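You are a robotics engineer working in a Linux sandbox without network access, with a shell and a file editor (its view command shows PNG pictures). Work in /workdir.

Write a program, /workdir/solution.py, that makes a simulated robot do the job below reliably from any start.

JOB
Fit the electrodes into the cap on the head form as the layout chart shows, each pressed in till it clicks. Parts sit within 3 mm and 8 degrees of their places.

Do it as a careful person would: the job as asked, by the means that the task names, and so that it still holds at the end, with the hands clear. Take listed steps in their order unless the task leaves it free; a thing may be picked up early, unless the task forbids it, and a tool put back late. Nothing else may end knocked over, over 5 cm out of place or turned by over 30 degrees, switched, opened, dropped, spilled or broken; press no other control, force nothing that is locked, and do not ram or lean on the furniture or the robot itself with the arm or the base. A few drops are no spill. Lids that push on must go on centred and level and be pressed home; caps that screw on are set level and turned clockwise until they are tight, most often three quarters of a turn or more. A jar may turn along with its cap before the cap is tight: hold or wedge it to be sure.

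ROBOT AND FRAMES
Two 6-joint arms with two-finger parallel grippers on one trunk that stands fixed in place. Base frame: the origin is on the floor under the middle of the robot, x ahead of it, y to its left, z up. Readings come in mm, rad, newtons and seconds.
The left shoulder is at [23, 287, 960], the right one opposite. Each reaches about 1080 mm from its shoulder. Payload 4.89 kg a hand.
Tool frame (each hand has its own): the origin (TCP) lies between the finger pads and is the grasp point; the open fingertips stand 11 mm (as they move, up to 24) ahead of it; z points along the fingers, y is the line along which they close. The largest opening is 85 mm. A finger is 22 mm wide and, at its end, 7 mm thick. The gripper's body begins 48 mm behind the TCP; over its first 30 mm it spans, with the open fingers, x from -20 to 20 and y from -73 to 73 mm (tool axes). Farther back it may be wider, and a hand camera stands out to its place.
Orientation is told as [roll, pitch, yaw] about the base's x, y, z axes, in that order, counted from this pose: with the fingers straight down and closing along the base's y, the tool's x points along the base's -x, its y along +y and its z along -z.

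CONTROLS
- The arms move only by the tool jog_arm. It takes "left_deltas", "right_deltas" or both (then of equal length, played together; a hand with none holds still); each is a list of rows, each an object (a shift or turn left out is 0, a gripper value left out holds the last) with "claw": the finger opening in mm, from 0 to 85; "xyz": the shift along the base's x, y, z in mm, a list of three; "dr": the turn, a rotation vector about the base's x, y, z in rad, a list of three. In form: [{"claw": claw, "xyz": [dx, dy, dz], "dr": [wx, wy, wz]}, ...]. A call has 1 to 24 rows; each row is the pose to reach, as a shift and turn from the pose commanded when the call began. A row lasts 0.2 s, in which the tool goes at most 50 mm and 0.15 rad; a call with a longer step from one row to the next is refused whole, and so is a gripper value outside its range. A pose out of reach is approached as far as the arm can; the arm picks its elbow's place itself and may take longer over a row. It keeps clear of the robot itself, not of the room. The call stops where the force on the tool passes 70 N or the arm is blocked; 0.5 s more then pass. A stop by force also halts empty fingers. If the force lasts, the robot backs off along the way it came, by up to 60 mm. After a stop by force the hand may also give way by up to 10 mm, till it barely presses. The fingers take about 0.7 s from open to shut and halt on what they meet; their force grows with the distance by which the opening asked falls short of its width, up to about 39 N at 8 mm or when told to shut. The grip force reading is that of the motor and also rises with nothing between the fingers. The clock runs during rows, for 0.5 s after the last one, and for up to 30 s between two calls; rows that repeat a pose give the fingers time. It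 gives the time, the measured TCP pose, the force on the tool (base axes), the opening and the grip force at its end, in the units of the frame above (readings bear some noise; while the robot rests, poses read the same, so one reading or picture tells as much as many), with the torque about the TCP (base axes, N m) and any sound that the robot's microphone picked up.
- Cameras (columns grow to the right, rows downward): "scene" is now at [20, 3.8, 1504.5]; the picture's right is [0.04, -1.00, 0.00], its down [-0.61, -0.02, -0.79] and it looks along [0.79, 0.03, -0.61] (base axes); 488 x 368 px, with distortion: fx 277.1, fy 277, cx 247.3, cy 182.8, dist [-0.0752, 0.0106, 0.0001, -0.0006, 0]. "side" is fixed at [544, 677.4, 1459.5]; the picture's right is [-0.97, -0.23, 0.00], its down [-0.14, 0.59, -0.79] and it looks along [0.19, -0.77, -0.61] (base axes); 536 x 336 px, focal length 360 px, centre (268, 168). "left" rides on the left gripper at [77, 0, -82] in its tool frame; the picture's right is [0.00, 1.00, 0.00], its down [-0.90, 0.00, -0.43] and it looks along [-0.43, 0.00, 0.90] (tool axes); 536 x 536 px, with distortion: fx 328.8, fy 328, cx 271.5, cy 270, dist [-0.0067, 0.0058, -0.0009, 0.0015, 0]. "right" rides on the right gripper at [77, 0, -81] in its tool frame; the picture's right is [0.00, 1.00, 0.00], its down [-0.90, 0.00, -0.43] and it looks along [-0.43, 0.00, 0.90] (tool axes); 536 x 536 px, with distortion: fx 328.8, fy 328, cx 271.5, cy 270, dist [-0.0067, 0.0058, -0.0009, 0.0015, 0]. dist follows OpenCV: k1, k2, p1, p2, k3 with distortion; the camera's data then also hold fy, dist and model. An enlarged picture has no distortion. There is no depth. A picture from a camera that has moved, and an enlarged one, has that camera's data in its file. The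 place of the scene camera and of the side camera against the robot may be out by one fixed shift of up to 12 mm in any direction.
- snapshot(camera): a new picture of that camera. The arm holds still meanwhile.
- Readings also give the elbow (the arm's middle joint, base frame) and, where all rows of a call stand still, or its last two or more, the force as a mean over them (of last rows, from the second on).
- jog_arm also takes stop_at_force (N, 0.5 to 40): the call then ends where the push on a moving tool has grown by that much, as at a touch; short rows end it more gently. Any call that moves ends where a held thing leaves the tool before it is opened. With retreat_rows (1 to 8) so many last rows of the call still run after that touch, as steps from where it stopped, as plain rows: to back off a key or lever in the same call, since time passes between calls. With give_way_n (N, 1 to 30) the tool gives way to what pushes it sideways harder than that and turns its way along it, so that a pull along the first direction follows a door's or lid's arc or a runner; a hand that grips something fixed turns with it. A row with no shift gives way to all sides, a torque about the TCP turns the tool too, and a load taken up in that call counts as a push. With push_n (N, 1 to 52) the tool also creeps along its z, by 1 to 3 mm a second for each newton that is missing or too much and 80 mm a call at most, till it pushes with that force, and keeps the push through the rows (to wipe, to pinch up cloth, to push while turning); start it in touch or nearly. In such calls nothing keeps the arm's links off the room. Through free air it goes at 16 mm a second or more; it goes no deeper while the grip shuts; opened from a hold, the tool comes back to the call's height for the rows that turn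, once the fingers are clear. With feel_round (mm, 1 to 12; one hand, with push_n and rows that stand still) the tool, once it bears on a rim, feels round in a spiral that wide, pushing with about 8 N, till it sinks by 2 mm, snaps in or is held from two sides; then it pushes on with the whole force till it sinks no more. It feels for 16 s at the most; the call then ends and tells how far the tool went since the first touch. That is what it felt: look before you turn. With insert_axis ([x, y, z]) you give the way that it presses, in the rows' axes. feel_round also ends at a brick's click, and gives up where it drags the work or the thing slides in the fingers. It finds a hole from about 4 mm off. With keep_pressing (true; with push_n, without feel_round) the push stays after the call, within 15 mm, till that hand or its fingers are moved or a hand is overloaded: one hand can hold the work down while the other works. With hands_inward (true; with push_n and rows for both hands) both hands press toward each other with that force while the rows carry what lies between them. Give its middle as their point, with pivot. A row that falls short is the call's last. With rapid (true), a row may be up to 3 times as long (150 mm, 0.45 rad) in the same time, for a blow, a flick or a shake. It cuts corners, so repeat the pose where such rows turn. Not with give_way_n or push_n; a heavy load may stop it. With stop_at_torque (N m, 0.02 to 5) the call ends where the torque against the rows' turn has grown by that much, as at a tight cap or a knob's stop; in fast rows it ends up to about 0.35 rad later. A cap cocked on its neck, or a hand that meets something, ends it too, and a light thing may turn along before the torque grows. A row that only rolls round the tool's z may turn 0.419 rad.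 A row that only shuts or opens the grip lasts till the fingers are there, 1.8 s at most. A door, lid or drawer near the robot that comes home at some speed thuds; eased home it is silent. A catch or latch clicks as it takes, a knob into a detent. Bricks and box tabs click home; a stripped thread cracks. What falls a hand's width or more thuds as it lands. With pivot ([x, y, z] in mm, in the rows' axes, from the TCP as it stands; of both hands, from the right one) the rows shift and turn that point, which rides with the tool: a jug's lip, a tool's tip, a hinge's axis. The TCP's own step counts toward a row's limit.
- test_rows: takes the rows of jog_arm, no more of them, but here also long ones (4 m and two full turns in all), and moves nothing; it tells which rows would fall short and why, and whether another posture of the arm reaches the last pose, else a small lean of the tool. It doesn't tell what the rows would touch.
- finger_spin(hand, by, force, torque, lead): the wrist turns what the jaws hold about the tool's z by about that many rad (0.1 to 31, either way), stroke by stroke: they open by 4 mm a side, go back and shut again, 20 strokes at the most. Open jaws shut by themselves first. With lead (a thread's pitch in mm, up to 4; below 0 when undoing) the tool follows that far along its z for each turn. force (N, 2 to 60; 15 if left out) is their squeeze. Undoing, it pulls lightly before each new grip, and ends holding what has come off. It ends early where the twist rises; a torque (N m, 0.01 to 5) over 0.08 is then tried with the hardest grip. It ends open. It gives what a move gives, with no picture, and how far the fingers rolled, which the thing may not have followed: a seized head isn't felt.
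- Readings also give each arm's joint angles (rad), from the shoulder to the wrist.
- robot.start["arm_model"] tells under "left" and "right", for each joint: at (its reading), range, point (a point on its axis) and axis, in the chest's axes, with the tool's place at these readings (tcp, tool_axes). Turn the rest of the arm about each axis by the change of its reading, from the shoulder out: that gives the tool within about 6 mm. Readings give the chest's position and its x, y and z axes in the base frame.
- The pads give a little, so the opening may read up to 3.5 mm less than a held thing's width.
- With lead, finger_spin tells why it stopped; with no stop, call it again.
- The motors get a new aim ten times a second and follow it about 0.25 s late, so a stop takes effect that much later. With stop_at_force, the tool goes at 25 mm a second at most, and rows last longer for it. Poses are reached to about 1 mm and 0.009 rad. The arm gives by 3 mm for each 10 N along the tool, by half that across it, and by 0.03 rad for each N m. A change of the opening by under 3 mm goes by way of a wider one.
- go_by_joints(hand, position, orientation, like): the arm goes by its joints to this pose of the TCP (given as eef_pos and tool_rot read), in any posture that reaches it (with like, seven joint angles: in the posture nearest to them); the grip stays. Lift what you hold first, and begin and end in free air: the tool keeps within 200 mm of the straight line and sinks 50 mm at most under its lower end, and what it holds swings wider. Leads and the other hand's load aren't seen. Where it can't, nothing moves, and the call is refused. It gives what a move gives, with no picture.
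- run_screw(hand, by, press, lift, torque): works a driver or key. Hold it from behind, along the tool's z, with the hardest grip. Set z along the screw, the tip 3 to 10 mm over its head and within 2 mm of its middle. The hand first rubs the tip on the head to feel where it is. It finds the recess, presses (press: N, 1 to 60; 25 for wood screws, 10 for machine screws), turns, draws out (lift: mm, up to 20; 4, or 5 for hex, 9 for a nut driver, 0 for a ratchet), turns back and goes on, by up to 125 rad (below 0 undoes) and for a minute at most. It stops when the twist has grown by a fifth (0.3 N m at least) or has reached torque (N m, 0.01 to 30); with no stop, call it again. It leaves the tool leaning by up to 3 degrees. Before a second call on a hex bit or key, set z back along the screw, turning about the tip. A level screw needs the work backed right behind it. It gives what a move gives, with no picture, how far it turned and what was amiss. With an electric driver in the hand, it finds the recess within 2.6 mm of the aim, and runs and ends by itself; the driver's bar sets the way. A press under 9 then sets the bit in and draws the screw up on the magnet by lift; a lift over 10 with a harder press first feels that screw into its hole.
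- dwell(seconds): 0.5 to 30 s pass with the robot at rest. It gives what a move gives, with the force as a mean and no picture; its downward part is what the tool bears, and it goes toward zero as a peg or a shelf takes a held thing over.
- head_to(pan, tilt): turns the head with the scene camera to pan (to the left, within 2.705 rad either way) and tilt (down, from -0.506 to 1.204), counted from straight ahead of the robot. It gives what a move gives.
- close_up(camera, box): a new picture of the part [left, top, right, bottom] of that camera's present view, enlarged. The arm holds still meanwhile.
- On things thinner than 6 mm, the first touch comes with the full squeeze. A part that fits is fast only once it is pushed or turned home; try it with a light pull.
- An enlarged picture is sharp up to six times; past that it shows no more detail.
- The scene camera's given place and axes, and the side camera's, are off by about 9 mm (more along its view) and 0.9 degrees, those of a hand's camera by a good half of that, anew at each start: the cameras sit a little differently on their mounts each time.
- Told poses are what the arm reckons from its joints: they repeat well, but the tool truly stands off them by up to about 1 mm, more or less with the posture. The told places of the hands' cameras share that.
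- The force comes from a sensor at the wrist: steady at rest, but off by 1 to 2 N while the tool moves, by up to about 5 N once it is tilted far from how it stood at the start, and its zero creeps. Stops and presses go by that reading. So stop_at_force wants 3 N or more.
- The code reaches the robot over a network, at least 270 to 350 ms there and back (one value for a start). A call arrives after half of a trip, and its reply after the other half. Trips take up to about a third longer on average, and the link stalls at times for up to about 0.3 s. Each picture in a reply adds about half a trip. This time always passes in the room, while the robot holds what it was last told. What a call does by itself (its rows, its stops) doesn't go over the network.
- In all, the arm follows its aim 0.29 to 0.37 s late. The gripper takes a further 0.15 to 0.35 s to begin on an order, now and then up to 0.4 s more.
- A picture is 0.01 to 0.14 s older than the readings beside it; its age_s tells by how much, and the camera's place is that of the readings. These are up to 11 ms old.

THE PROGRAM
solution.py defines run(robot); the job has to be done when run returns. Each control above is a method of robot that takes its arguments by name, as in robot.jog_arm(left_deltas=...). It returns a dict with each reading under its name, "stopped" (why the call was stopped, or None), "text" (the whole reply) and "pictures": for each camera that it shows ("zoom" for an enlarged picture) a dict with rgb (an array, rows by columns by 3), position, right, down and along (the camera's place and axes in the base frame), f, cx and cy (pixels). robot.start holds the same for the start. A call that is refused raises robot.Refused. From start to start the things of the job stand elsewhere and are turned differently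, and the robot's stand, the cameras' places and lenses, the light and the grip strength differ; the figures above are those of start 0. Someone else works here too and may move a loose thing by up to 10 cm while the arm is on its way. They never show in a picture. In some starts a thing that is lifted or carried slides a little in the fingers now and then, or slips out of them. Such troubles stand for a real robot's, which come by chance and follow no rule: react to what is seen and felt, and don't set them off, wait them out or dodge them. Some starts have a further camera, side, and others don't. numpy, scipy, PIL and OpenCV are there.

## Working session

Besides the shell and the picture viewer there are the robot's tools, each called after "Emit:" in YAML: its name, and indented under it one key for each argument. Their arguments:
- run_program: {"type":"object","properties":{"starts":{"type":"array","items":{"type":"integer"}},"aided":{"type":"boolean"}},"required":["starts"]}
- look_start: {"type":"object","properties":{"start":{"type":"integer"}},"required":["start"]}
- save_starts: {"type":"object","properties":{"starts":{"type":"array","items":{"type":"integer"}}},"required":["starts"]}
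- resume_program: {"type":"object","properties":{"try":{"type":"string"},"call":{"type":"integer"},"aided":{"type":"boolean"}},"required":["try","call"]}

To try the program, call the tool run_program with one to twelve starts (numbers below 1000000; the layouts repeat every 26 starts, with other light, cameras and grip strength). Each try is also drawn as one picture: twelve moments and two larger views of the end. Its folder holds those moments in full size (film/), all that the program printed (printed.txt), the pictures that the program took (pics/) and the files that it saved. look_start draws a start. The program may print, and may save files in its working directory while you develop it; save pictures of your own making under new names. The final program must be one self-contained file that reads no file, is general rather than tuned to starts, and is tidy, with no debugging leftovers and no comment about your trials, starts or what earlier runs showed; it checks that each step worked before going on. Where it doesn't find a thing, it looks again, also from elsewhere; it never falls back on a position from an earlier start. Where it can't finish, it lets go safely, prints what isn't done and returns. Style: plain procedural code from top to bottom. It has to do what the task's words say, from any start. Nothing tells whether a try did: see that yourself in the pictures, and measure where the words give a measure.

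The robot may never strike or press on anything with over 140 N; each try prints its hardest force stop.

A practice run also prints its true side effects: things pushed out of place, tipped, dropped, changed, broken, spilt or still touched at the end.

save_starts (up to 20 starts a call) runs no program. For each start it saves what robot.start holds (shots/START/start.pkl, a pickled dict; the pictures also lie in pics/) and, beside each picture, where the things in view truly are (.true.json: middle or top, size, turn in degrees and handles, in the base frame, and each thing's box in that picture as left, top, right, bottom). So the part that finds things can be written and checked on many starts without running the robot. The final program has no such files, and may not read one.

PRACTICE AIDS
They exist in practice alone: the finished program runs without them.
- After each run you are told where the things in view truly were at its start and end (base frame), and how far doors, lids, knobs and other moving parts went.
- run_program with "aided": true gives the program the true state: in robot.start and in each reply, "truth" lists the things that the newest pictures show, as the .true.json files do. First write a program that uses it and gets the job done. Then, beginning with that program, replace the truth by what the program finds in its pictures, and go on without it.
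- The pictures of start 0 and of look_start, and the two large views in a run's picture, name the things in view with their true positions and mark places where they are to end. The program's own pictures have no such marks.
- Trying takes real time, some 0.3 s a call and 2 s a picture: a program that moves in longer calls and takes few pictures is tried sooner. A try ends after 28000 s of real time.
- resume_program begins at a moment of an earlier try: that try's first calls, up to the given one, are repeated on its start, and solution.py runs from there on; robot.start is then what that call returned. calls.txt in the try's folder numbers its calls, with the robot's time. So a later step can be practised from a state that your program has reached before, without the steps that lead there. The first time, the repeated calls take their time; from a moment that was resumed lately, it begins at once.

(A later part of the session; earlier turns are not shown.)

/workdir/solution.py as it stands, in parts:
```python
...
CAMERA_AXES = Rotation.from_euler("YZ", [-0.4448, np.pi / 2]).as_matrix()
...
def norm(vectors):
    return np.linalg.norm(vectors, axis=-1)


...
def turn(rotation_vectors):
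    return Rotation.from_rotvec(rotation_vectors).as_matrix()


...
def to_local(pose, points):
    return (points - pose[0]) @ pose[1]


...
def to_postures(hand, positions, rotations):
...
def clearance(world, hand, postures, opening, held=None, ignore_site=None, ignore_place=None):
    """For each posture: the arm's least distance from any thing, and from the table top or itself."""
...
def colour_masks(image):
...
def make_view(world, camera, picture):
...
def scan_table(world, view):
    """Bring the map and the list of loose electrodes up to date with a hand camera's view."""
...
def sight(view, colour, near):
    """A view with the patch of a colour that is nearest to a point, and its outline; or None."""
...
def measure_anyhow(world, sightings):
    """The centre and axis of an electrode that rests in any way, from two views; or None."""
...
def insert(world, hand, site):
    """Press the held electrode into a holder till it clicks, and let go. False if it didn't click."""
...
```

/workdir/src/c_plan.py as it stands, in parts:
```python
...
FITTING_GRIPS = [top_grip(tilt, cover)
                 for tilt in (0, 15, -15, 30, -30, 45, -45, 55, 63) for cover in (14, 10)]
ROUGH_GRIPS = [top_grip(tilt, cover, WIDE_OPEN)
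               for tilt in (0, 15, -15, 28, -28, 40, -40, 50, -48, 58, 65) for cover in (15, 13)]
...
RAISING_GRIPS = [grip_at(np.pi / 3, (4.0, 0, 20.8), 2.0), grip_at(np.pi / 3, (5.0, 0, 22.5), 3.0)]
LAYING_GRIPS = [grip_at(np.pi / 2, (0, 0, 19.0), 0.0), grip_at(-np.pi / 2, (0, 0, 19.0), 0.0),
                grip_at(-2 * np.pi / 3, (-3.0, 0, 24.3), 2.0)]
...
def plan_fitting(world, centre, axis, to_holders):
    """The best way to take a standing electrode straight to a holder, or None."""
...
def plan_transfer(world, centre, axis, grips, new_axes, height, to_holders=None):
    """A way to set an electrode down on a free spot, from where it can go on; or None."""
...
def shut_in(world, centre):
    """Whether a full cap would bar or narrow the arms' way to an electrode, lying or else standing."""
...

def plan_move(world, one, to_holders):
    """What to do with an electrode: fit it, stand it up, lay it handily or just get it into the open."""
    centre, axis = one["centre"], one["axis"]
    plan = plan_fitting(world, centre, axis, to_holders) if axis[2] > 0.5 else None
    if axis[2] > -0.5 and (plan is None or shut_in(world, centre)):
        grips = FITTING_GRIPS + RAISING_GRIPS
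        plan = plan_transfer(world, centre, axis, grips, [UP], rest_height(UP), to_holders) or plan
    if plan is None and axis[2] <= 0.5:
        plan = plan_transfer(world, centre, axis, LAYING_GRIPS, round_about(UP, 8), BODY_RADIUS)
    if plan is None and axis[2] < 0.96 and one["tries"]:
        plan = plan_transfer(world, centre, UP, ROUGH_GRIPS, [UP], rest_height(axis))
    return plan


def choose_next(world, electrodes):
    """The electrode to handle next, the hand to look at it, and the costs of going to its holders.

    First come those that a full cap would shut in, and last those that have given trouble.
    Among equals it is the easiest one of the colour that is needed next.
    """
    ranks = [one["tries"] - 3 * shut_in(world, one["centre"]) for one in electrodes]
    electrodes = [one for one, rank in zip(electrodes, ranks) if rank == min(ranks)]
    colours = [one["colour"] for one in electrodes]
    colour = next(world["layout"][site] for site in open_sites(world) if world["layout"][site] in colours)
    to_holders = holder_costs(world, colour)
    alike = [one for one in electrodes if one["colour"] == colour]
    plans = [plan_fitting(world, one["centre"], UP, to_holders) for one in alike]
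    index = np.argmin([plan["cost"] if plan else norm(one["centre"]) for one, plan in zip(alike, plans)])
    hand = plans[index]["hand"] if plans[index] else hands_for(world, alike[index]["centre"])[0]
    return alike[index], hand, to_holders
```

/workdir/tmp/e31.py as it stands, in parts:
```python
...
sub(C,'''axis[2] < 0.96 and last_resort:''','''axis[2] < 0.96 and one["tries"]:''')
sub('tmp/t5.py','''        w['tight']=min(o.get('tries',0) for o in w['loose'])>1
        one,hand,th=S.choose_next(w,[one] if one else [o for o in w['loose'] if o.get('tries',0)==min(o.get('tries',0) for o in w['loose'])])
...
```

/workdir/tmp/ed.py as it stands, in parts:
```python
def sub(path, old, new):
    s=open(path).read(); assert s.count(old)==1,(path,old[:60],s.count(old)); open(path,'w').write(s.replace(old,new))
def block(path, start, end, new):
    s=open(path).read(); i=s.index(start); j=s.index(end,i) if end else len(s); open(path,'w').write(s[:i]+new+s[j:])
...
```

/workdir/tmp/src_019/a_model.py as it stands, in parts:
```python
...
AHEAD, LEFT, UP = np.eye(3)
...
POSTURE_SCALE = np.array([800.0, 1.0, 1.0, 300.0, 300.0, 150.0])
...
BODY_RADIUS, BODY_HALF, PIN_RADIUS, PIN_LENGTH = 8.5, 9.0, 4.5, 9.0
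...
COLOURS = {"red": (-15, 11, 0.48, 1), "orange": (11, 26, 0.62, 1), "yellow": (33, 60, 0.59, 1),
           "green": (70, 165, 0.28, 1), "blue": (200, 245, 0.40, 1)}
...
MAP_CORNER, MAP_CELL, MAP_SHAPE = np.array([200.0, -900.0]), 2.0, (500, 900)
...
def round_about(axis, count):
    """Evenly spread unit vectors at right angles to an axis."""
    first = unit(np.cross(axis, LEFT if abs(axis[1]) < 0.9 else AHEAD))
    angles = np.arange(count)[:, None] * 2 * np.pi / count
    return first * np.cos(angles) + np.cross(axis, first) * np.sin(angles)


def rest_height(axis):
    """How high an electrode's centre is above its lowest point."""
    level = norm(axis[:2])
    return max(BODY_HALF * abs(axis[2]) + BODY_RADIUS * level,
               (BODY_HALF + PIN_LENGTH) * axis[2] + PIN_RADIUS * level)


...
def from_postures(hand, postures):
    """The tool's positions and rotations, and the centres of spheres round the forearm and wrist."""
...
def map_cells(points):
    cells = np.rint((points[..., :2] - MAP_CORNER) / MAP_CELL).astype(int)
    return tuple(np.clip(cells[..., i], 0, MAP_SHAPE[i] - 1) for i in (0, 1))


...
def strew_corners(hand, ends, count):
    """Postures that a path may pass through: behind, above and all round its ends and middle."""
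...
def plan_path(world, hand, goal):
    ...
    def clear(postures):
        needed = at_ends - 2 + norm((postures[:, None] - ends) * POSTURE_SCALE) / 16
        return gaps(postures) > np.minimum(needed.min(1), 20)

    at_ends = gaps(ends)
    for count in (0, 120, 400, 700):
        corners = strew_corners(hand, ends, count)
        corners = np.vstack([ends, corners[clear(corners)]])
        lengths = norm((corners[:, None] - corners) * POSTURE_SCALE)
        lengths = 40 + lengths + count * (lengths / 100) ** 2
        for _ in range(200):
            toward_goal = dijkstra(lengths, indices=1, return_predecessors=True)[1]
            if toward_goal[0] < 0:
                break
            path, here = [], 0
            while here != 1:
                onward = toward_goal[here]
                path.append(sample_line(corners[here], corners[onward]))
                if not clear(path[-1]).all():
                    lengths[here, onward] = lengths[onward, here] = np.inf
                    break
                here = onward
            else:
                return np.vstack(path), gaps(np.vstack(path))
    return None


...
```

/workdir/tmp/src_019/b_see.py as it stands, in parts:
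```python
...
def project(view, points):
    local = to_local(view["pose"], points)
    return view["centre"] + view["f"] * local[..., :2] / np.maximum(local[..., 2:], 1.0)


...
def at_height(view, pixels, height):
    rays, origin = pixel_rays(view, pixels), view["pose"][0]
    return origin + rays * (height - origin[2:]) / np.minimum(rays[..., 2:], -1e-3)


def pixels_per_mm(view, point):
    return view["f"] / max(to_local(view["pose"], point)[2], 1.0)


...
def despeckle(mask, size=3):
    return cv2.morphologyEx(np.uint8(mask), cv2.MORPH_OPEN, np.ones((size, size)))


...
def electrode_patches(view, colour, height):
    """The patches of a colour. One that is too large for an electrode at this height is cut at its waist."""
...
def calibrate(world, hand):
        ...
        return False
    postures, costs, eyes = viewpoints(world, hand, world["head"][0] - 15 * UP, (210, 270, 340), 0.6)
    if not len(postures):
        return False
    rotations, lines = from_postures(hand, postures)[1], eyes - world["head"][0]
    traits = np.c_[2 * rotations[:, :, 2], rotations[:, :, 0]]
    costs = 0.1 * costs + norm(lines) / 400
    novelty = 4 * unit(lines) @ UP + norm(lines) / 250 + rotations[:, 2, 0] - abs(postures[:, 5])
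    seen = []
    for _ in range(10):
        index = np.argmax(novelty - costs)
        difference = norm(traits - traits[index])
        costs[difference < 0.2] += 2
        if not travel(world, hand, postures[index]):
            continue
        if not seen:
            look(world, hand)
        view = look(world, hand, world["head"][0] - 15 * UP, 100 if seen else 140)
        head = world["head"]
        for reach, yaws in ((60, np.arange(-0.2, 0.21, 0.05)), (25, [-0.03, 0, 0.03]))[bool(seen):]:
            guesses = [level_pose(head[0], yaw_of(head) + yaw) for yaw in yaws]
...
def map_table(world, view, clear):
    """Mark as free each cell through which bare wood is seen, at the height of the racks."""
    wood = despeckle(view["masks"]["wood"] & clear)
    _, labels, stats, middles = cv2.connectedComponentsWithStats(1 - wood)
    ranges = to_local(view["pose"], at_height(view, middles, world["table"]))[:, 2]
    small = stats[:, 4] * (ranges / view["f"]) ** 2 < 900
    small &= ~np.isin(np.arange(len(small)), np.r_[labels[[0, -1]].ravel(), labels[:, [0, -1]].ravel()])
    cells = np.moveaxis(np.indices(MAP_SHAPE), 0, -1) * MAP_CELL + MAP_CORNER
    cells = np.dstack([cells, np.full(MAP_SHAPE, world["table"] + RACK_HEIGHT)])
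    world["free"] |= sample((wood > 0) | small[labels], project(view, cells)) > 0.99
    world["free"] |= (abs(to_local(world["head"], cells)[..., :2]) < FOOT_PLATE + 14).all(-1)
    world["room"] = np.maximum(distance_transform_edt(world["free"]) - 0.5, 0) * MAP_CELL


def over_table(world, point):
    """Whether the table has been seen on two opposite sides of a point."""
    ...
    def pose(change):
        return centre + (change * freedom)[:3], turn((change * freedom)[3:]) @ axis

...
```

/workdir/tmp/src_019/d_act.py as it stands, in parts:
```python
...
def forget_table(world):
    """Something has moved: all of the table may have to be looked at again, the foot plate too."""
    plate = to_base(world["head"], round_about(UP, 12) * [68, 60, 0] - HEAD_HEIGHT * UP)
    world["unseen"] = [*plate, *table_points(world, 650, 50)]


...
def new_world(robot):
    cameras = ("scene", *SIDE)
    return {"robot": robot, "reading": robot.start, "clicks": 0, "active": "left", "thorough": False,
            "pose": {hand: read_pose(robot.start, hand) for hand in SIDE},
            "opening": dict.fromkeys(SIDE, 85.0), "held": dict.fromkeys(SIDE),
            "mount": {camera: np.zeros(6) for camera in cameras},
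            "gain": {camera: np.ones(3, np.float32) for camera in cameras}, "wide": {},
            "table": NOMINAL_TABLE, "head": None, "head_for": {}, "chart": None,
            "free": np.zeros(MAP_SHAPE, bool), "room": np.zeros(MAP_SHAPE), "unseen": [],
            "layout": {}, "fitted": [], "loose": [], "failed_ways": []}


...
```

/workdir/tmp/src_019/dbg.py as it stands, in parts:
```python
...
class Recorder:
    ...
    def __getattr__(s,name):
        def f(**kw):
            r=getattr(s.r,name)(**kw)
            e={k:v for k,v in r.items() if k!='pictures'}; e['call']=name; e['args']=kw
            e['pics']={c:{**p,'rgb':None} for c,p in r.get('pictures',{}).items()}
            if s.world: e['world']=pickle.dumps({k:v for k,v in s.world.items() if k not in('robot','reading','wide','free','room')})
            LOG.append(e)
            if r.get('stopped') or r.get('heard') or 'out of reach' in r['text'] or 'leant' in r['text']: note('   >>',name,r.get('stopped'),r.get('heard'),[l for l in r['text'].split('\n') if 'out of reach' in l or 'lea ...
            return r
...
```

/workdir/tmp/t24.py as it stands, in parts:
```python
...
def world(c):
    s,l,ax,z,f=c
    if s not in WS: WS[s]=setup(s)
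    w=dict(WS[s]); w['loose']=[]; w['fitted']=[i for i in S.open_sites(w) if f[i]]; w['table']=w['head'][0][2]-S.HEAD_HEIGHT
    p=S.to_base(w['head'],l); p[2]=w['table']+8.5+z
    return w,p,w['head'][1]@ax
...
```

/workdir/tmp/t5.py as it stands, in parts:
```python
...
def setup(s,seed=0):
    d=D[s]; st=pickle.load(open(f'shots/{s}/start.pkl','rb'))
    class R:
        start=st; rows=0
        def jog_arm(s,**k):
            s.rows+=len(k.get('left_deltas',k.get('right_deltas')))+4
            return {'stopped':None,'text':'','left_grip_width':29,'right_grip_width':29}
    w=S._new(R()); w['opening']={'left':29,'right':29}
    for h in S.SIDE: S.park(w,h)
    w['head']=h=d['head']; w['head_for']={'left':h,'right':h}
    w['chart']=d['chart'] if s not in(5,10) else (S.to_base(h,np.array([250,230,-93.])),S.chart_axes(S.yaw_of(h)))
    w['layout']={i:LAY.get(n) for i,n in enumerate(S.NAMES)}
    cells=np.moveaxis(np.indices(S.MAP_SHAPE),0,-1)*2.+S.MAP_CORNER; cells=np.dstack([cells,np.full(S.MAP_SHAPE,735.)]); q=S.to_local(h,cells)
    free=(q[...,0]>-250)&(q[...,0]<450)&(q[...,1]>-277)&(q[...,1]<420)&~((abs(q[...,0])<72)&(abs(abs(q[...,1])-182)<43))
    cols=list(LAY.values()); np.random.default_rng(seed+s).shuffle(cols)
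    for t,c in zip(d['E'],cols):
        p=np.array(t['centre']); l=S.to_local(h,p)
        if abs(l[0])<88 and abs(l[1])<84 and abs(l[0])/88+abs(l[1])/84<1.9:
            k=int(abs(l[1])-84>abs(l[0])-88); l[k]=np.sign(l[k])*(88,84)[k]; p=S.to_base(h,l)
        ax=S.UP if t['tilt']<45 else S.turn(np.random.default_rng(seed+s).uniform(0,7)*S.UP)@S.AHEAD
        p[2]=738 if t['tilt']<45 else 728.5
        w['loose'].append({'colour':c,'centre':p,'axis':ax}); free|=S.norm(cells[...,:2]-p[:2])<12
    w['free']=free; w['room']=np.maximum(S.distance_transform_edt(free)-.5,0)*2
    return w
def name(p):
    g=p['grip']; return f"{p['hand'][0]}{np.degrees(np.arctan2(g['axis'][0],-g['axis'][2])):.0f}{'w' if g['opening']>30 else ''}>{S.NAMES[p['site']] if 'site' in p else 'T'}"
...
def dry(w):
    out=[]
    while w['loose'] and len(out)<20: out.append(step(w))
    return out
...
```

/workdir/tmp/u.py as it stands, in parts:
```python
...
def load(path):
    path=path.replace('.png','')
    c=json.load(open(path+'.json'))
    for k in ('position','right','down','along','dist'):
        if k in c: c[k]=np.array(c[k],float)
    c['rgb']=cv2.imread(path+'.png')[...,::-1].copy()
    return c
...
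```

View /workdir/tmp/a.png

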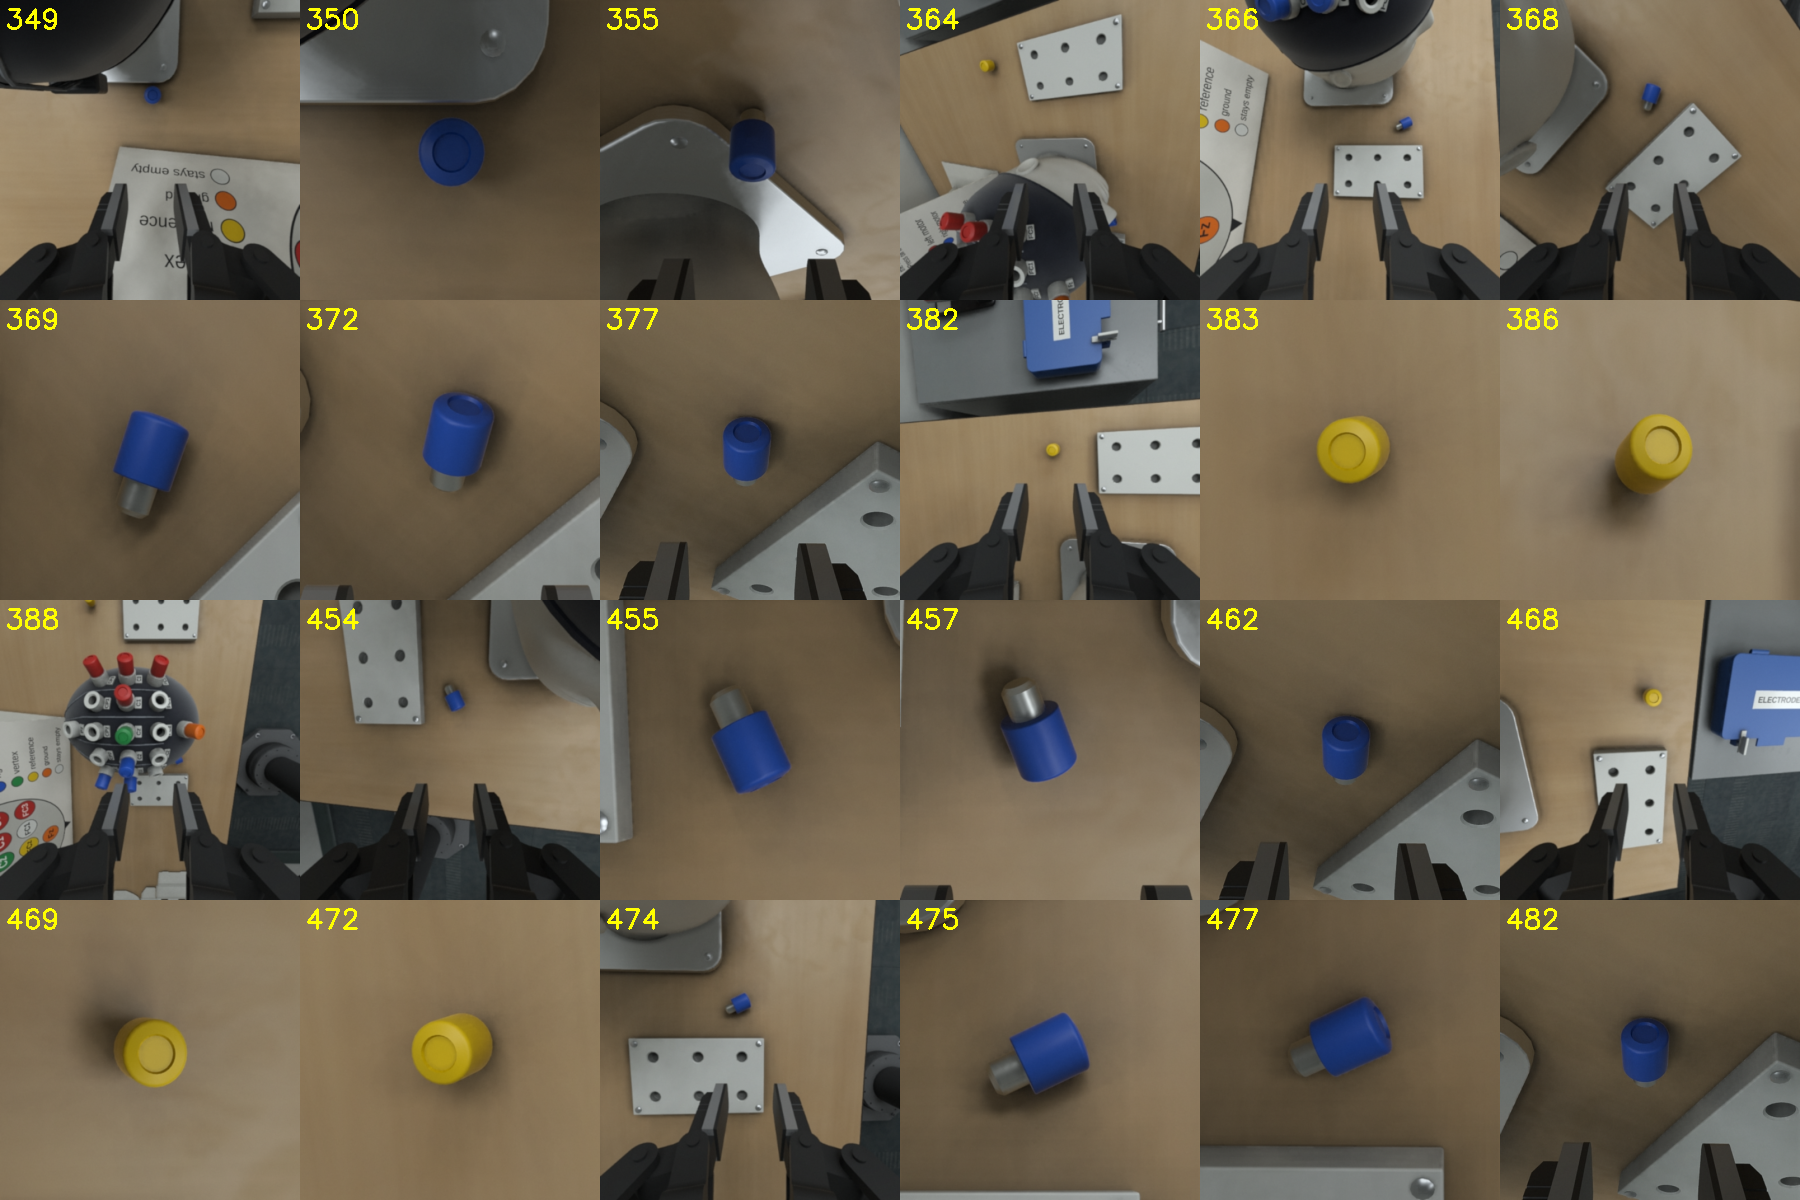

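```bash
cd /workdir && cat runs/019_start69/pics/377_zoom.json; echo; python3 - <<'E'
import glob,os
L=[l.split() for l in open('/workdir/runs/019_start69/calls.txt')]
pics=sorted((int(os.path.basename(f).split('_')[0]),os.path.basename(f)) for f in glob.glob('/workdir/runs/019_start69/pics/*.png'))
pics=[p for p in pics if p[0]>0]; k=0
for l in L:
    t=''
    if l[3] in('snapshot','close_up'): t=pics[k][1]; k+=1
    if 355<=pics[max(k-1,0)][0]<=383 or 454<=pics[max(k-1,0)][0]<=468: print(' '.join(l),t)
E
```

```text
{"position": [612.2, 168.8, 835.5], "right": [-0.9281, 0.3275, -0.1775], "down": [0.05, 0.5818, 0.8118], "along": [0.3691, 0.7445, -0.5563], "f": 867.3, "cx": 239.3, "cy": 331.2, "age_s": 0.047}
310 689.4 s close_up 355_zoom.png
311 692.7 s jog_arm 
312 695.2 s jog_arm 
313 697.4 s jog_arm 
314 699.3 s jog_arm 
315 704.7 s jog_arm 
316 707.2 s jog_arm 
317 709.1 s jog_arm 
318 713.2 s jog_arm 
319 713.5 s snapshot 364_left.png
320 718.6 s jog_arm 
321 718.9 s snapshot 366_left.png
322 723.7 s jog_arm 
323 724.0 s snapshot 368_left.png
324 724.6 s close_up 369_zoom.png
325 727.2 s jog_arm 
326 727.5 s close_up 372_zoom.png
327 732.6 s jog_arm 
328 734.2 s jog_arm 
329 739.2 s jog_arm 
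330 741.3 s jog_arm 
331 741.6 s close_up 377_zoom.png
332 747.9 s jog_arm 
333 750.0 s jog_arm 
334 756.1 s jog_arm 
335 758.3 s jog_arm 
336 758.6 s snapshot 382_left.png
337 759.2 s close_up 383_zoom.png
338 763.0 s jog_arm 
404 916.0 s snapshot 454_left.png
405 916.7 s close_up 455_zoom.png
406 919.4 s jog_arm 
407 919.7 s close_up 457_zoom.png
408 925.6 s jog_arm 
409 927.1 s jog_arm 
410 932.1 s jog_arm 
411 934.2 s jog_arm 
412 934.5 s close_up 462_zoom.png
413 940.8 s jog_arm 
414 942.9 s jog_arm 
415 948.8 s jog_arm 
416 951.5 s jog_arm 
417 951.8 s snapshot 468_left.png
```

```bash
cd /workdir && cat tmp/u.py | head -40; cat > tmp/t18.py <<'E'
import sys; sys.path.insert(0,'tmp'); sys.path.insert(0,'.')
from u import *
import solution as S
np.set_printoptions(precision=1,suppress=True,linewidth=200)
W=pickle.load(open('runs/020_start69/world.pkl','rb')); W['head']=W['head_for']['left']; W['table']=W['head'][0][2]-S.HEAD_HEIGHT
class R:
    def __init__(s,f): s.f=f
    def snapshot(s,camera): return {'pictures':{camera:load('runs/019_start69/pics/'+s.f)}}
def view(f):
    v=S.make_view(W,'left',load('runs/019_start69/pics/'+f)); rot=v['told'][1]@S.CAMERA_AXES.T
    W['pose']['left']=v['told'][0]-rot@S.CAMERA_PLACE,rot; v['grey']=v['image'].mean(2); v['masks']=S.colour_masks(v['image']); return v
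W['opening']['left']=29
S.scan_table(W,view('368_left.png')); c=[o for o in W['loose'] if o['colour']=='blue'][0]['centre']
ss=[S.sight(view(f),'blue',c) for f in('369_zoom.png','372_zoom.png')]
centre,axis=S.measure_anyhow(W,ss); print('measured',centre,axis)
S.scan_table(W,view('377_zoom.png'))
for o in W['loose']: print(o['colour'],o['centre'],S.norm(o['centre']-centre))
E
python3 tmp/t18.py
```

```text
import numpy as np, cv2, json, glob, os
def load(path):
    path=path.replace('.png','')
    c=json.load(open(path+'.json'))
    for k in ('position','right','down','along','dist'):
        if k in c: c[k]=np.array(c[k],float)
    c['rgb']=cv2.imread(path+'.png')[...,::-1].copy()
    return c
def ray(c,u,v):
    K=np.array([[c['f'],0,c['cx']],[0,c.get('fy',c['f']),c['cy']],[0,0,1]])
    x,y=cv2.undistortPoints(np.array([[[u,v]]],float),K,c.get('dist',np.zeros(5)))[0,0]
    d=c['right']*x+c['down']*y+c['along']
    return d/np.linalg.norm(d)
def tri(obs):
    A=np.zeros((3,3));b=np.zeros(3)
    for c,u,v in obs:
        d=ray(c,u,v);M=np.eye(3)-np.outer(d,d);A+=M;b+=M@c['position']
    return np.linalg.solve(A,b)
def save(name,im): cv2.imwrite('/workdir/tmp/'+name+'.png',np.ascontiguousarray(im[...,::-1]))
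def mont(ims,n,size=None):
    if size: ims=[cv2.resize(i,size,interpolation=cv2.INTER_AREA) for i in ims]
    ims=list(ims)+[np.zeros_like(ims[0])]*((-len(ims))%n)
    return np.vstack([np.hstack(ims[i:i+n]) for i in range(0,len(ims),n)])
import pickle
def loadlog(d):
    L=pickle.load(open(d+'/log.pkl','rb'))
    for e in L:
        for c,p in e['pics'].items(): p['rgb']=cv2.imdecode(p['rgb'],1)
    return L
def runlog(d):
    L=pickle.load(open(d+'/log.pkl','rb'))
    fs=sorted(f for f in glob.glob(d+'/pics/*.png') if not os.path.basename(f).startswith('000_'))
    fs.sort(key=lambda f:int(os.path.basename(f).split('_')[0]))
    P=[(i+1,e,p) for i,e in enumerate(L) for p in e['pics'].values()]
    assert len(P)==len(fs),(len(P),len(fs))
    for (i,e,p),f in zip(P,fs): p['file']=f
    return L,{i:(e,p) for i,e,p in P}
def pic(P,i):
    e,p=P[i]; p=dict(p); p['rgb']=cv2.imread(p['file'])[...,::-1].copy(); return p
def view(S,P,i,w=None):
measured [673.  292.6 727.7] [-0.3 -0.9  0. ]
blue [664.8 277.3 736.2] 19.3291199638278
yellow [1028.1  194.9  736.2] 368.4202484455562
```

```bash
cd /workdir && cat > tmp/t19.py <<'E'
import sys; sys.path.insert(0,'tmp'); sys.path.insert(0,'.')
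from u import *
import solution as S
from scipy.optimize import minimize
np.set_printoptions(precision=2,suppress=True,linewidth=200)
W=pickle.load(open('runs/020_start69/world.pkl','rb')); W['head']=W['head_for']['left']; W['table']=W['head'][0][2]-S.HEAD_HEIGHT
W['fitted']=[]; W['loose']=[]
E=np.array([1029,192,W['table']+18.])
def ev(x,opening,off,zt):
    R=S.turn(x[:,:3])@S.FINGERS_DOWN
    tip=S.PAD_TIP-13*(opening/85)**2.3
    g=np.c_[np.clip(x[:,3],-8,8),np.full(len(x),off),np.full(len(x),tip-3)]
    pos=np.r_[E[:2],W['table']+zt]-(R@g[:,:,None])[:,:,0]
    P=S.to_postures('left',pos,R); st=np.hypot(P[:,1],P[:,2])
    a,b=S.clearance(W,'left',P,opening)
    ok=(P[:,3]>-.95)&(P[:,3]<1.25)&(abs(P[:,4])<1.2)
    return np.where(ok,np.min([a,b+5,(812-st)*1.0],0),-999),P,a,b,st
rng=np.random.default_rng(0)
for opening,off,zt in((29,0,21),(40,0,21),(85,30,20),(85,-30,20),(85,30,8),(85,-30,8),(60,18,20),(60,-18,20),(0,0,27)):
    from scipy.spatial.transform import Rotation as Rt
    n=6000; tilt=np.c_[rng.uniform(-1.2,1.2,(n,2)),np.zeros(n)]; sp=rng.uniform(-np.pi,np.pi,n)
    x=np.c_[(Rt.from_rotvec(tilt)*Rt.from_rotvec(sp[:,None]*S.UP)).as_rotvec(),rng.uniform(-8,8,n)]
    for it in range(12):
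        v=ev(x,opening,off,zt)[0]; x=x[np.argsort(-v)[:60]]
        x=np.vstack([x,np.repeat(x,15,0)+rng.normal(size=(900,4))*[1,1,1,20]*0.15*0.75**it])
    v,P,a,b,st=ev(x,opening,off,zt); i=v.argmax(); R=S.turn(x[i,:3])@S.FINGERS_DOWN
    print(opening,off,zt,'best %.1f things %.1f table %.1f stretch %.0f'%(v[i],a[i],b[i],st[i]),P[i],'z',R[:,2],'y',R[:,1],x[i,3])
E
python3 tmp/t19.py
cat > tmp/t20.py <<'E'
import sys; sys.path.insert(0,'tmp'); sys.path.insert(0,'.')
from u import *
import solution as S
np.set_printoptions(precision=0,suppress=True,linewidth=200)
A=[]
for d in sorted(glob.glob('runs/014*')+glob.glob('runs/020*')):
    L=pickle.load(open(d+'/log.pkl','rb')); cur=[]; out=[]
    for e in L:
        if e['call']!='jog_arm' or 'world' not in e: continue
        w=pickle.loads(e['world']); h='left' if 'left_deltas' in e['args'] else 'right'
        if w['held'][h] is None:
            if cur:
                c=np.array(cur); ins=np.minimum(c[:,0]+250,c[:,1]+277); out.append((ins.min(),min(ins[0],ins[-1]),c[:,2].max()+232)); cur=[]
            continue
        p,R=w['pose'][h]
        for r in e['args'][h+'_deltas']:
            cur.append(S.to_local(w['head'],p+r['xyz']+S.turn(r['dr'])@R@w['held'][h]['centre']))
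    A+=out; print(d[5:],' '.join('%d/%d^%d'%o for o in out))
A=np.array(A); print(np.percentile(A,[5,25,50,75,95],axis=0))
E
python3 tmp/t20.py
```

```text
29 0 21 best -14.7 things -14.7 table 11.5 stretch 827 [ -0.06 826.58  14.5    0.19  -0.15   0.44] z [ 0.18 -0.16 -0.97] y [-0.34  0.92 -0.21] -9.112394173529891
40 0 21 best -15.1 things -15.1 table 11.1 stretch 827 [ -0.06 826.94  13.72   0.19  -0.14   3.09] z [ 0.17 -0.15 -0.97] y [-0.13 -0.98  0.13] 14.285575532237356
85 30 20 best -15.1 things -15.1 table 5.5 stretch 827 [ -0.06 827.01  12.7    0.1   -0.13  -1.97] z [ 0.09 -0.14 -0.99] y [ 0.89 -0.44  0.14] 12.677833891374878
85 -30 20 best -15.1 things -15.1 table 10.0 stretch 827 [ -0.06 827.02  12.82   0.09  -0.15   1.88] z [ 0.08 -0.16 -0.98] y [-0.97 -0.24 -0.04] 15.97745151900324
85 30 8 best -19.3 things -19.3 table -5.8 stretch 831 [ -0.06 831.32   3.17   0.08  -0.14  -2.03] z [ 0.07 -0.14 -0.99] y [ 0.86 -0.49  0.13] 10.366515186046787
85 -30 8 best -19.4 things -19.3 table 0.5 stretch 831 [ -0.06 831.37   3.13   0.08  -0.19   2.06] z [ 0.06 -0.19 -0.98] y [-0.91 -0.41  0.02] 13.677226652569821
60 18 20 best -14.7 things -14.7 table 6.4 stretch 827 [ -0.06 826.53  14.19   0.14  -0.14  -2.02] z [ 0.13 -0.15 -0.98] y [ 0.86 -0.48  0.19] 8.401678235974687
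60 -18 20 best -14.7 things -14.7 table 11.5 stretch 827 [ -0.06 826.6   14.08   0.14  -0.16   2.19] z [ 0.13 -0.17 -0.98] y [-0.85 -0.52 -0.02] 9.157616153750729
0 0 27 best -11.9 things -11.9 table 19.4 stretch 824 [ -0.06 823.63  20.09   0.2   -0.14   3.09] z [ 0.19 -0.15 -0.97] y [-0.13 -0.98  0.12] 10.621583018388122
014_start48 64/64^275 165/165^226 63/63^273 113/124^281 145/157^290 45/56^286 109/131^278 122/160^226 148/193^261 66/66^266 154/173^265
014_start49 152/152^226 55/55^272 70/70^346 220/249^282 57/67^292 41/41^262 98/108^276 150/200^226 26/26^226 37/37^266 117/173^258
014_start50 88/88^226 285/286^226 96/96^276 36/36^283 137/161^289 47/47^284 115/125^267 84/95^254 76/165^270 71/71^266 93/173^262
014_start53 135/146^249 284/284^226 74/178^341 114/133^281 194/206^297 60/60^262 187/249^233 170/208^317 94/104^253 185/209^290 154/173^269
014_start55 101/101^274 78/78^270 130/158^262 93/116^282 51/51^296 159/168^262 79/101^278 115/208^301 124/212^226 113/113^293 65/65^265
014_start56 72/94^272 219/219^233 40/40^287 21/135^249 154/168^291 66/122^226 125/131^286 33/33^266 39/145^337 105/125^244 127/191^272
014_start57 57/65^272 50/62^271 199/199^233 134/144^252 117/117^286 151/171^289 192/204^315 183/209^341 48/136^241 104/145^266 142/173^287
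014_start59 47/68^249 29/49^233 52/57^278 61/68^272 113/121^291 59/59^269 70/70^280 147/168^283 59/59^256 86/94^244 122/131^226
014_start60 85/97^274 60/60^226 165/189^259 151/168^279 249/250^293 47/47^262 155/155^254 24/24^226 190/213^245 79/171^257 40/64^116 61/61^66 64/64^282
014_start84 74/85^274 71/93^275 70/70^280 66/138^291 250/250^287 131/154^306 249/250^233 180/207^361 180/180^226 115/173^244
020_start62 109/127^226 150/169^233 69/90^280 91/125^273 95/103^254 124/143^262 86/86^288 113/169^233 87/121^244 183/208^326 64/64^65 53/64^95 53/64^273
020_start69 64/65^297 -181/91^307 62/65^311 120/143^281 64/64^301 50/63^241 195/248^289 284/284^243 56/56^262 236/236^233 65/65^98 65/65^233 126/132^244 165/212^227
[[ 37.  46. 227.]
 [ 63.  66. 245.]
 [ 95. 125. 269.]
 [148. 173. 284.]
 [223. 249. 316.]]
```

```bash
cd /workdir && python3 - <<'E'
import pickle
s=pickle.load(open('shots/17/start.pkl','rb'))
m=s['arm_model']['left']
for k,v in m.items():
    if isinstance(v,list) and isinstance(v[0],dict):
        for j in v: print(k,j)
    else: print(k,v)
print(s['text'][-900:])
E
```

```text
at [-0.52028, -0.54681, 0.0, 1.90904, 1.36153, 1.5708, -0.52011]
range [[-2.96706, 2.96706], [-1.65806, 1.95477], [0.0, 0.0], [0.03491, 2.86234], [-1.15192, 4.76475], [-2.96706, 2.96706], [-3.05433, 3.05433]]
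point [[60.0, 420.0, 0.0], [128.6, 300.3, 0.0], [128.6, 300.3, 0.0], [-128.3, 304.1, 363.0], [204.5, 494.7, 444.2], [267.6, 384.5, 444.2], [354.3, 434.2, 344.2]]
axis [[0.0, 0.0, -1.0], [-0.4971, 0.8677, 0.0], [0.0, 0.0, 0.0], [-0.4971, 0.8677, 0.0], [0.4971, -0.8677, 0.0], [0.8677, 0.4971, -0.0006], [0.0005, 0.0003, 1.0]]
slides [False, False, False, False, False, False, False]
tcp [354.3, 434.2, 202.1]
tool_axes [[-1.0, -0.0002, 0.0005], [-0.0002, 1.0, -0.0003], [-0.0005, -0.0003, -1.0]]
clock: 0.0
left_eef_pos: [354.3, 434.0, 1162.2]
left_tool_rot: [0.0, 0.0, 0.0]
left_force: [0.0, 0.0, 0.0]
left_wrist_torque: [0.0, 0.0, 0.0]
left_grip_width: 85.2
left_gripper_force: 0.0
left_joint angles: [-0.52, -0.546, 0.0, 1.909, 1.361, 1.571, -0.52]
left_elbow: [-128.1, 304.1, 1322.9]
right_eef_pos: [473.6, -28.0, 1159.7]
right_tool_rot: [0.0, 0.0, 0.0]
right_force: [0.0, 0.0, 0.0]
right_wrist_torque: [0.0, 0.0, 0.0]
right_grip_width: 85.2
right_gripper_force: 0.0
right_joint angles: [0.522, 0.147, 0.0, 1.368, 1.517, 1.571, 0.522]
right_elbow: [111.1, -382.9, 1379.8]
chest position: [0.1, -0.1, 960.1]
chest axes: [[1.0, 0.0, 0.0], [0.0, 1.0, 0.0], [0.0, 0.0, 1.0]]
head pan, tilt: [0.368, 0.735]
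```

```bash
cd /workdir && cat tmp/ed.py; cat tmp/stress.py; cat tmp/build.sh tmp/final.sh; grep -n "def inspect" -A22 src/d_act.py; grep -n "def plan_path" -A14 src/*.py
```

```text
def sub(path, old, new):
    s=open(path).read(); assert s.count(old)==1,(path,old[:60],s.count(old)); open(path,'w').write(s.replace(old,new))
def block(path, start, end, new):
    s=open(path).read(); i=s.index(start); j=s.index(end,i) if end else len(s); open(path,'w').write(s[:i]+new+s[j:])
A,B,C,D='src/a_model.py','src/b_see.py','src/c_plan.py','src/d_act.py'


_aligned = aligned
RNG = np.random.default_rng(0)
def aligned(world, hand, centre, axis):
    position, rotation = _aligned(world, hand, centre, axis)
    if centre[2] > world["table"] + 100 and RNG.random() < 0.45:
        off = RNG.uniform(2.0, 4.0) * round_about(axis, 36)[RNG.integers(36)]
        note("SKEW", off, norm(off))
        position = position + off
    return position, rotation


def scatter(world, count):
    done = []
    for _ in range(count):
        fresh = [one for one in world["loose"] if all(norm(one["centre"][:2] - p[:2]) > 60 for p in done) and norm(one["centre"] - world["head"][0]) < 430]
        if not fresh:
            break
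        one = {**fresh[RNG.integers(len(fresh))], "tries": 0}
        one = inspect(world, hands_for(world, one["centre"])[0], one)
        if not one or one["axis"][2] < 0.9:
            continue
        picks = [{"cost": cost + grip["cost"], "hand": hand, "grip": grip, "rotation": rotation} for hand in world["head_for"]
                 for grip, cost, rotation in zip(FITTING_GRIPS, *approaches(world, hand, FITTING_GRIPS, one["centre"], UP)) if np.isfinite(cost)]
        for _ in range(60):
            l = np.r_[RNG.uniform(-150, 135), RNG.uniform(-190, 190), -HEAD_HEIGHT + 38]
            spot = to_base(world["head"], l)
            if norm(l[:2] / [100, 90]) < 1 or any(norm(spot[:2] - o["centre"][:2]) < 45 for o in world["loose"]):
                continue
            axis = unit(UP + 0.8 * round_about(UP, 12)[RNG.integers(12)])
            plan = cheapest({**p, "cost": p["cost"] + approaches(world, p["hand"], [p["grip"]], spot, axis)[0][0]} for p in picks)
            if plan:
                break
        if plan and pick(world, one, plan):
            hand = plan["hand"]
            if bring(world, hand, spot, axis):
                move_straight(world, hand, *_aligned(world, hand, spot, axis), step=10)
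            note("TIPPED", one["colour"], l[:2])
            let_go(world, hand, plan["grip"])
            done.append(spot)
            if go_and_see(world, hand, spot - 20 * UP, (270, 340)):
                scan_table(world, look(world, hand))


def run(robot):
    global RNG
    RNG = np.random.default_rng(int(abs(robot.start["left_eef_pos"][0]) * 10))
    world = new_world(robot)
    get_ready(world)
    forget_table(world)
    while len(world["loose"]) < 11 and world["unseen"]:
        search_table(world)
    scatter(world, 8)
    note("SCATTERED")
    fit_all(world)
    for hand in SIDE:
        park(world, hand)
    print("open", [NAMES[s] for s in open_sites(world)], "clicks", world["clicks"])
cd /workdir; cat src/a_model.py src/b_see.py src/c_plan.py src/d_act.py "$@" src/dbg.py > solution.py; python3 -c "import ast;ast.parse(open('solution.py').read())"
cd /workdir; cat src/a_model.py src/b_see.py src/c_plan.py src/d_act.py | grep -v '^ *note(' > solution.py; python3 -c "import ast;ast.parse(open('solution.py').read())"
64:def inspect(world, hand, one):
65-    """Measure how an electrode rests, from above and if in doubt from a second side; or None."""
66-    distances, tries = (210, 270, 340, 420), one["tries"]
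67-    facing = unit(UP + 0.3 * min(tries, 1) * round_about(UP, 5)[2 * tries % 5])
68-    if not go_and_see(world, hand, one["centre"], distances, facing):
69-        return None
70-    scan_table(world, look(world, hand))
71-    alike = [new for new in world["loose"] if new["colour"] == one["colour"]]
72-    centre = min((new["centre"] for new in alike), key=lambda new: norm(new - one["centre"]), default=None)
73-    if centre is None or norm(centre - one["centre"]) > 30:
74-        forget_table(world)
75-        return None
76-    first = sight(look(world, hand, centre, 40), one["colour"], centre)
77-    pose = measure_standing(world, first) if first and not tries else None
78-    if first and not pose and go_and_see(world, hand, centre, distances, UP, [first["pose"][0]]):
79-        second = sight(look(world, hand, centre, 40), one["colour"], centre)
80-        pose = second and measure_anyhow(world, [first, second])
81-    return pose and {**one, "centre": pose[0], "axis": pose[1]}
82-
83-
84-def pick(world, one, plan):
85-    """Grip an electrode and lift it. False, with the fingers open and clear, if that fails."""
86-    hand, grip, rotation = plan["hand"], plan["grip"], plan["rotation"]
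src/a_model.py:282:def plan_path(world, hand, goal):
src/a_model.py-283-    """A short, clear path to a posture, and the clearance along it; None if there is none."""
src/a_model.py-284-    ends = np.array([to_postures(hand, *world["pose"][hand])[0], goal])
src/a_model.py-285-
src/a_model.py-286-    def gaps(postures):
src/a_model.py-287-        return np.minimum(*clearance(world, hand, postures, world["opening"][hand], world["held"][hand]))
src/a_model.py-288-
src/a_model.py-289-    def clear(postures):
src/a_model.py-290-        needed = at_ends - 2 + norm((postures[:, None] - ends) * POSTURE_SCALE) / 16
src/a_model.py-291-        return gaps(postures) > np.minimum(needed.min(1), 20)
src/a_model.py-292-
src/a_model.py-293-    at_ends = gaps(ends)
src/a_model.py-294-    for count in (0, 120, 400, 700):
src/a_model.py-295-        corners = strew_corners(hand, ends, count)
src/a_model.py-296-        corners = np.vstack([ends, corners[clear(corners)]])
```

```bash
cd /workdir && python3 - <<'E'
import sys; sys.path.insert(0,'tmp')
from ed import *
block(A,'def plan_path','        lengths = norm((corners[:, None]','''def inland(world, hand, postures):
    """How far inside the table's edge the held electrode is, as far as that matters."""
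    if world["held"][hand] is None:
        return np.zeros(len(postures))
    positions, rotations, _ = from_postures(hand, postures)
    return np.minimum(world["inland"][map_cells(positions + rotations @ world["held"][hand]["centre"])], 100)


def plan_path(world, hand, goal):
    """A short, clear path to a posture, and the clearance along it; None if there is none.

    What is held is kept over the table, if any path allows that.
    """
    ends = np.array([to_postures(hand, *world["pose"][hand])[0], goal])

    def gaps(postures):
        return np.minimum(*clearance(world, hand, postures, world["opening"][hand], world["held"][hand]))

    def clear(postures):
        needed = at_ends - 2 + norm((postures[:, None] - ends) * POSTURE_SCALE) / 16
        over = inland(world, hand, postures) >= inland(world, hand, ends).min() - leeway
        return over & (gaps(postures) > np.minimum(needed.min(1), 20))

    at_ends = gaps(ends)
    for count, leeway in ((0, 12), (120, 12), (400, 25), (700, np.inf)):
        corners = strew_corners(hand, ends, count)
        corners = np.vstack([ends, corners[clear(corners)]])
''')
sub(B,'''    world["room"] = np.maximum(distance_transform_edt(world["free"]) - 0.5, 0) * MAP_CELL
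''','''    world["room"] = np.maximum(distance_transform_edt(world["free"]) - 0.5, 0) * MAP_CELL
    outline = cv2.convexHull(cv2.findNonZero(despeckle(world["free"], 21)))
    world["inland"] = distance_transform_edt(cv2.fillConvexPoly(np.zeros_like(world["free"], np.uint8), outline, 1)) * MAP_CELL
''')
sub(B,'''    outline = cv2.convexHull(cv2.findNonZero(despeckle(world["free"], 21)))
    world["inland"] = distance_transform_edt(cv2.fillConvexPoly(np.zeros_like(world["free"], np.uint8), outline, 1)) * MAP_CELL
''','''    outline = cv2.convexHull(cv2.findNonZero(despeckle(world["free"], 21)))
    top = cv2.fillConvexPoly(np.zeros(MAP_SHAPE, np.uint8), outline, 1)
    world["inland"] = distance_transform_edt(top) * MAP_CELL
''')
sub(B,'''    seen = []
    for colour in COLOURS:
        for middle, area in zip(*electrode_patches(view, colour, world["table"] + 17)[1:]):
            centre = at_height(view, middle, world["table"] + 17)
''','''    seen, known = [], [one["centre"] for one in world["loose"]]
    for colour in COLOURS:
        for middle, area in zip(*electrode_patches(view, colour, world["table"] + 17)[1:]):
            heights = (place[2] for place in known
                       if norm(project(view, place) - middle) < 6 * pixels_per_mm(view, place))
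            centre = at_height(view, middle, next(heights, world["table"] + 17))
''')
sub(D,'''    centre = min((new["centre"] for new in alike), key=lambda new: norm(new - one["centre"]), default=None)
    if centre is None or norm(centre - one["centre"]) > 30:
        forget_table(world)
        return None
''','''    found = min(alike, key=lambda new: norm(new["centre"] - one["centre"]), default=None)
    if found is None or norm(found["centre"] - one["centre"]) > 30:
        forget_table(world)
        return None
    centre = found["centre"]
''')
sub(D,'''    return pose and {**one, "centre": pose[0], "axis": pose[1]}
''','''    if not pose:
        return None
    found["centre"], found["axis"] = pose
    return {**one, **found}
''')
sub(D,'''            "free": np.zeros(MAP_SHAPE, bool), "room": np.zeros(MAP_SHAPE), "unseen": [],
            "layout": {}, "fitted": [], "loose": [], "failed_ways": []}''','''            "free": np.zeros(MAP_SHAPE, bool), "room": np.zeros(MAP_SHAPE), "inland": np.zeros(MAP_SHAPE),
            "unseen": [], "layout": {}, "fitted": [], "loose": [], "failed_ways": []}''')
block(C,'def plan_move','def choose_next','''def plan_move(world, one, to_holders):
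    """What to do with an electrode: fit it, stand it up, lay it handily or just get it into the open.

    One that lies and has given trouble is moved in a plainer way, even if it might be stood up.
    """
    centre, axis, tries = one["centre"], one["axis"], one["tries"]
    plan = plan_fitting(world, centre, axis, to_holders) if axis[2] > 0.5 else None
    if axis[2] > -0.5 and (plan is None or shut_in(world, centre)):
        grips = FITTING_GRIPS + RAISING_GRIPS
        plan = plan_transfer(world, centre, axis, grips, [UP], rest_height(UP), to_holders) or plan
    if axis[2] <= 0.5 and (plan is None or tries >= 2):
        plan = plan_transfer(world, centre, axis, LAYING_GRIPS, round_about(UP, 8), BODY_RADIUS) or plan
    if axis[2] < 0.96 and tries >= (3 if plan else 1):
        plan = plan_transfer(world, centre, UP, ROUGH_GRIPS, [UP], rest_height(axis)) or plan
    return plan


''')
sub('src/dbg.py',"'free','room')","'free','room','inland')")
E
grep -n '"axis"' src/b_see.py src/d_act.py | cut -c1-160; sh tmp/build.sh; sed -i 's/^W\[.opening.\]/W["inland"]=W["room"]*0; W["opening"]/' tmp/t18.py; sed -i 's/^S.scan_table(W,view(.377/[o for o in W["loose"] if o["colour"]=="blue"][0]["centre"]=centre\n&/' tmp/t18.py; python3 tmp/t18.py
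```

```text
src/b_see.py:538:                seen.append({"colour": colour, "centre": centre, "axis": UP})
src/b_see.py:655:    errors = outline_errors(seen, centre, tool[1] @ held["axis"])
src/d_act.py:84:    found["centre"], found["axis"] = pose
src/d_act.py:101:    note("before", seen and outline_errors(seen, one["centre"], one["axis"])[::8])
src/d_act.py:102:    if seen is None or np.median(abs(outline_errors(seen, one["centre"], one["axis"]))) > 1.5:
src/d_act.py:118:                                   "axis": unit(rotation @ grip["axis"] @ tool[1] * [1, 0, 1])}
src/d_act.py:138:    rotation = turn_between(rotation @ held["axis"], axis) @ rotation
src/d_act.py:156:    world["loose"].append({"colour": held["colour"], "centre": centre, "axis": UP})
src/d_act.py:210:        elif set_down(world, hand, one["centre"], plan["rotation"] @ plan["grip"]["axis"]):
src/d_act.py:221:    note("PLAN", one and one["colour"], plan and (plan["hand"], round(np.degrees(np.arctan2(plan["grip"]["axis"][0], -plan["grip"]["axis"][2]))
measured [673.  292.6 727.7] [-0.3 -0.9  0. ]
blue [669.6 287.  727.7] 6.55957325178354
yellow [1028.1  194.9  736.2] 368.4202484455562
```

```bash
cd /workdir && python3 - <<'E'
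import sys; sys.path.insert(0,'tmp')
from ed import *
sub(A,'''    def clear(postures):
        needed = at_ends - 2 + norm((postures[:, None] - ends) * POSTURE_SCALE) / 16
        over = inland(world, hand, postures) >= inland(world, hand, ends).min() - leeway
        return over & (gaps(postures) > np.minimum(needed.min(1), 20))

    at_ends = gaps(ends)
''','''    def clear(postures, leeway):
        needed = at_ends - 2 + norm((postures[:, None] - ends) * POSTURE_SCALE) / 16
        over = inland(world, hand, postures) > least_inland - leeway
        return over & (gaps(postures) > np.minimum(needed.min(1), 20))

    at_ends, least_inland = gaps(ends), inland(world, hand, ends).min()
''')
sub(A,'corners[clear(corners)]','corners[clear(corners, leeway)]')
sub(A,'if not clear(path[-1]).all():','if not clear(path[-1], leeway).all():')
sub(B,'< 6 * pixels_per_mm(view, place))','< 8 * pixels_per_mm(view, place))')
sub(B,'seen.append({"colour": colour, "centre": centre, "axis": UP})','seen.append({"colour": colour, "centre": centre})')
sub(D,'{"colour": held["colour"], "centre": centre, "axis": UP}','{"colour": held["colour"], "centre": centre}')
sub(D,'''    found["centre"], found["axis"] = pose
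    return {**one, **found}
''','''    found["centre"] = pose[0]
    return {**one, "centre": pose[0], "axis": pose[1]}
''')
sub('tmp/t5.py',"    return w\ndef name","    w['inland']=S.distance_transform_edt((q[...,0]>-250)&(q[...,0]<450)&(q[...,1]>-277)&(q[...,1]<420))*2\n    return w\ndef name")
E
sh tmp/build.sh; cat > tmp/t21.py <<'E'
import sys; sys.path.insert(0,'tmp'); sys.path.insert(0,'.')
import t5, numpy as np, time
S=t5.S; pp=S.plan_path; ST=[]
def plan(w,h,g):
    t=time.time(); r=pp(w,h,g)
    if w['held'][h] is not None and r is not None:
        i=S.inland(w,h,r[0]); p=S.from_postures(h,r[0])[0]
        ST.append((min(i[0],i[-1])-i.min(),p[:,2].max()-720,len(p),time.time()-t))
    return r
S.plan_path=plan
for s in map(int,sys.argv[1:]):
    w=t5.setup(s); t=time.time(); n=len(ST); o=t5.dry(w); A=np.array(ST[n:]); print(s,' '.join(x for x in o if '!' in x or 'NO' in x),len(o),f'| {w["robot"].rows*.2:.0f}s cpu{time.time()-t:.0f}',A.max(0).round(),flush=True)
E
(python3 tmp/t21.py $(seq 0 12) > tmp/o1.txt 2>&1 &  python3 tmp/t21.py $(seq 13 25) > tmp/o2.txt 2>&1; wait); cat tmp/o1.txt tmp/o2.txt
```

```text
Still running in the background as job /tmp/bash_jobs.1000/2fe0c4193d6d (pid 8193).
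```

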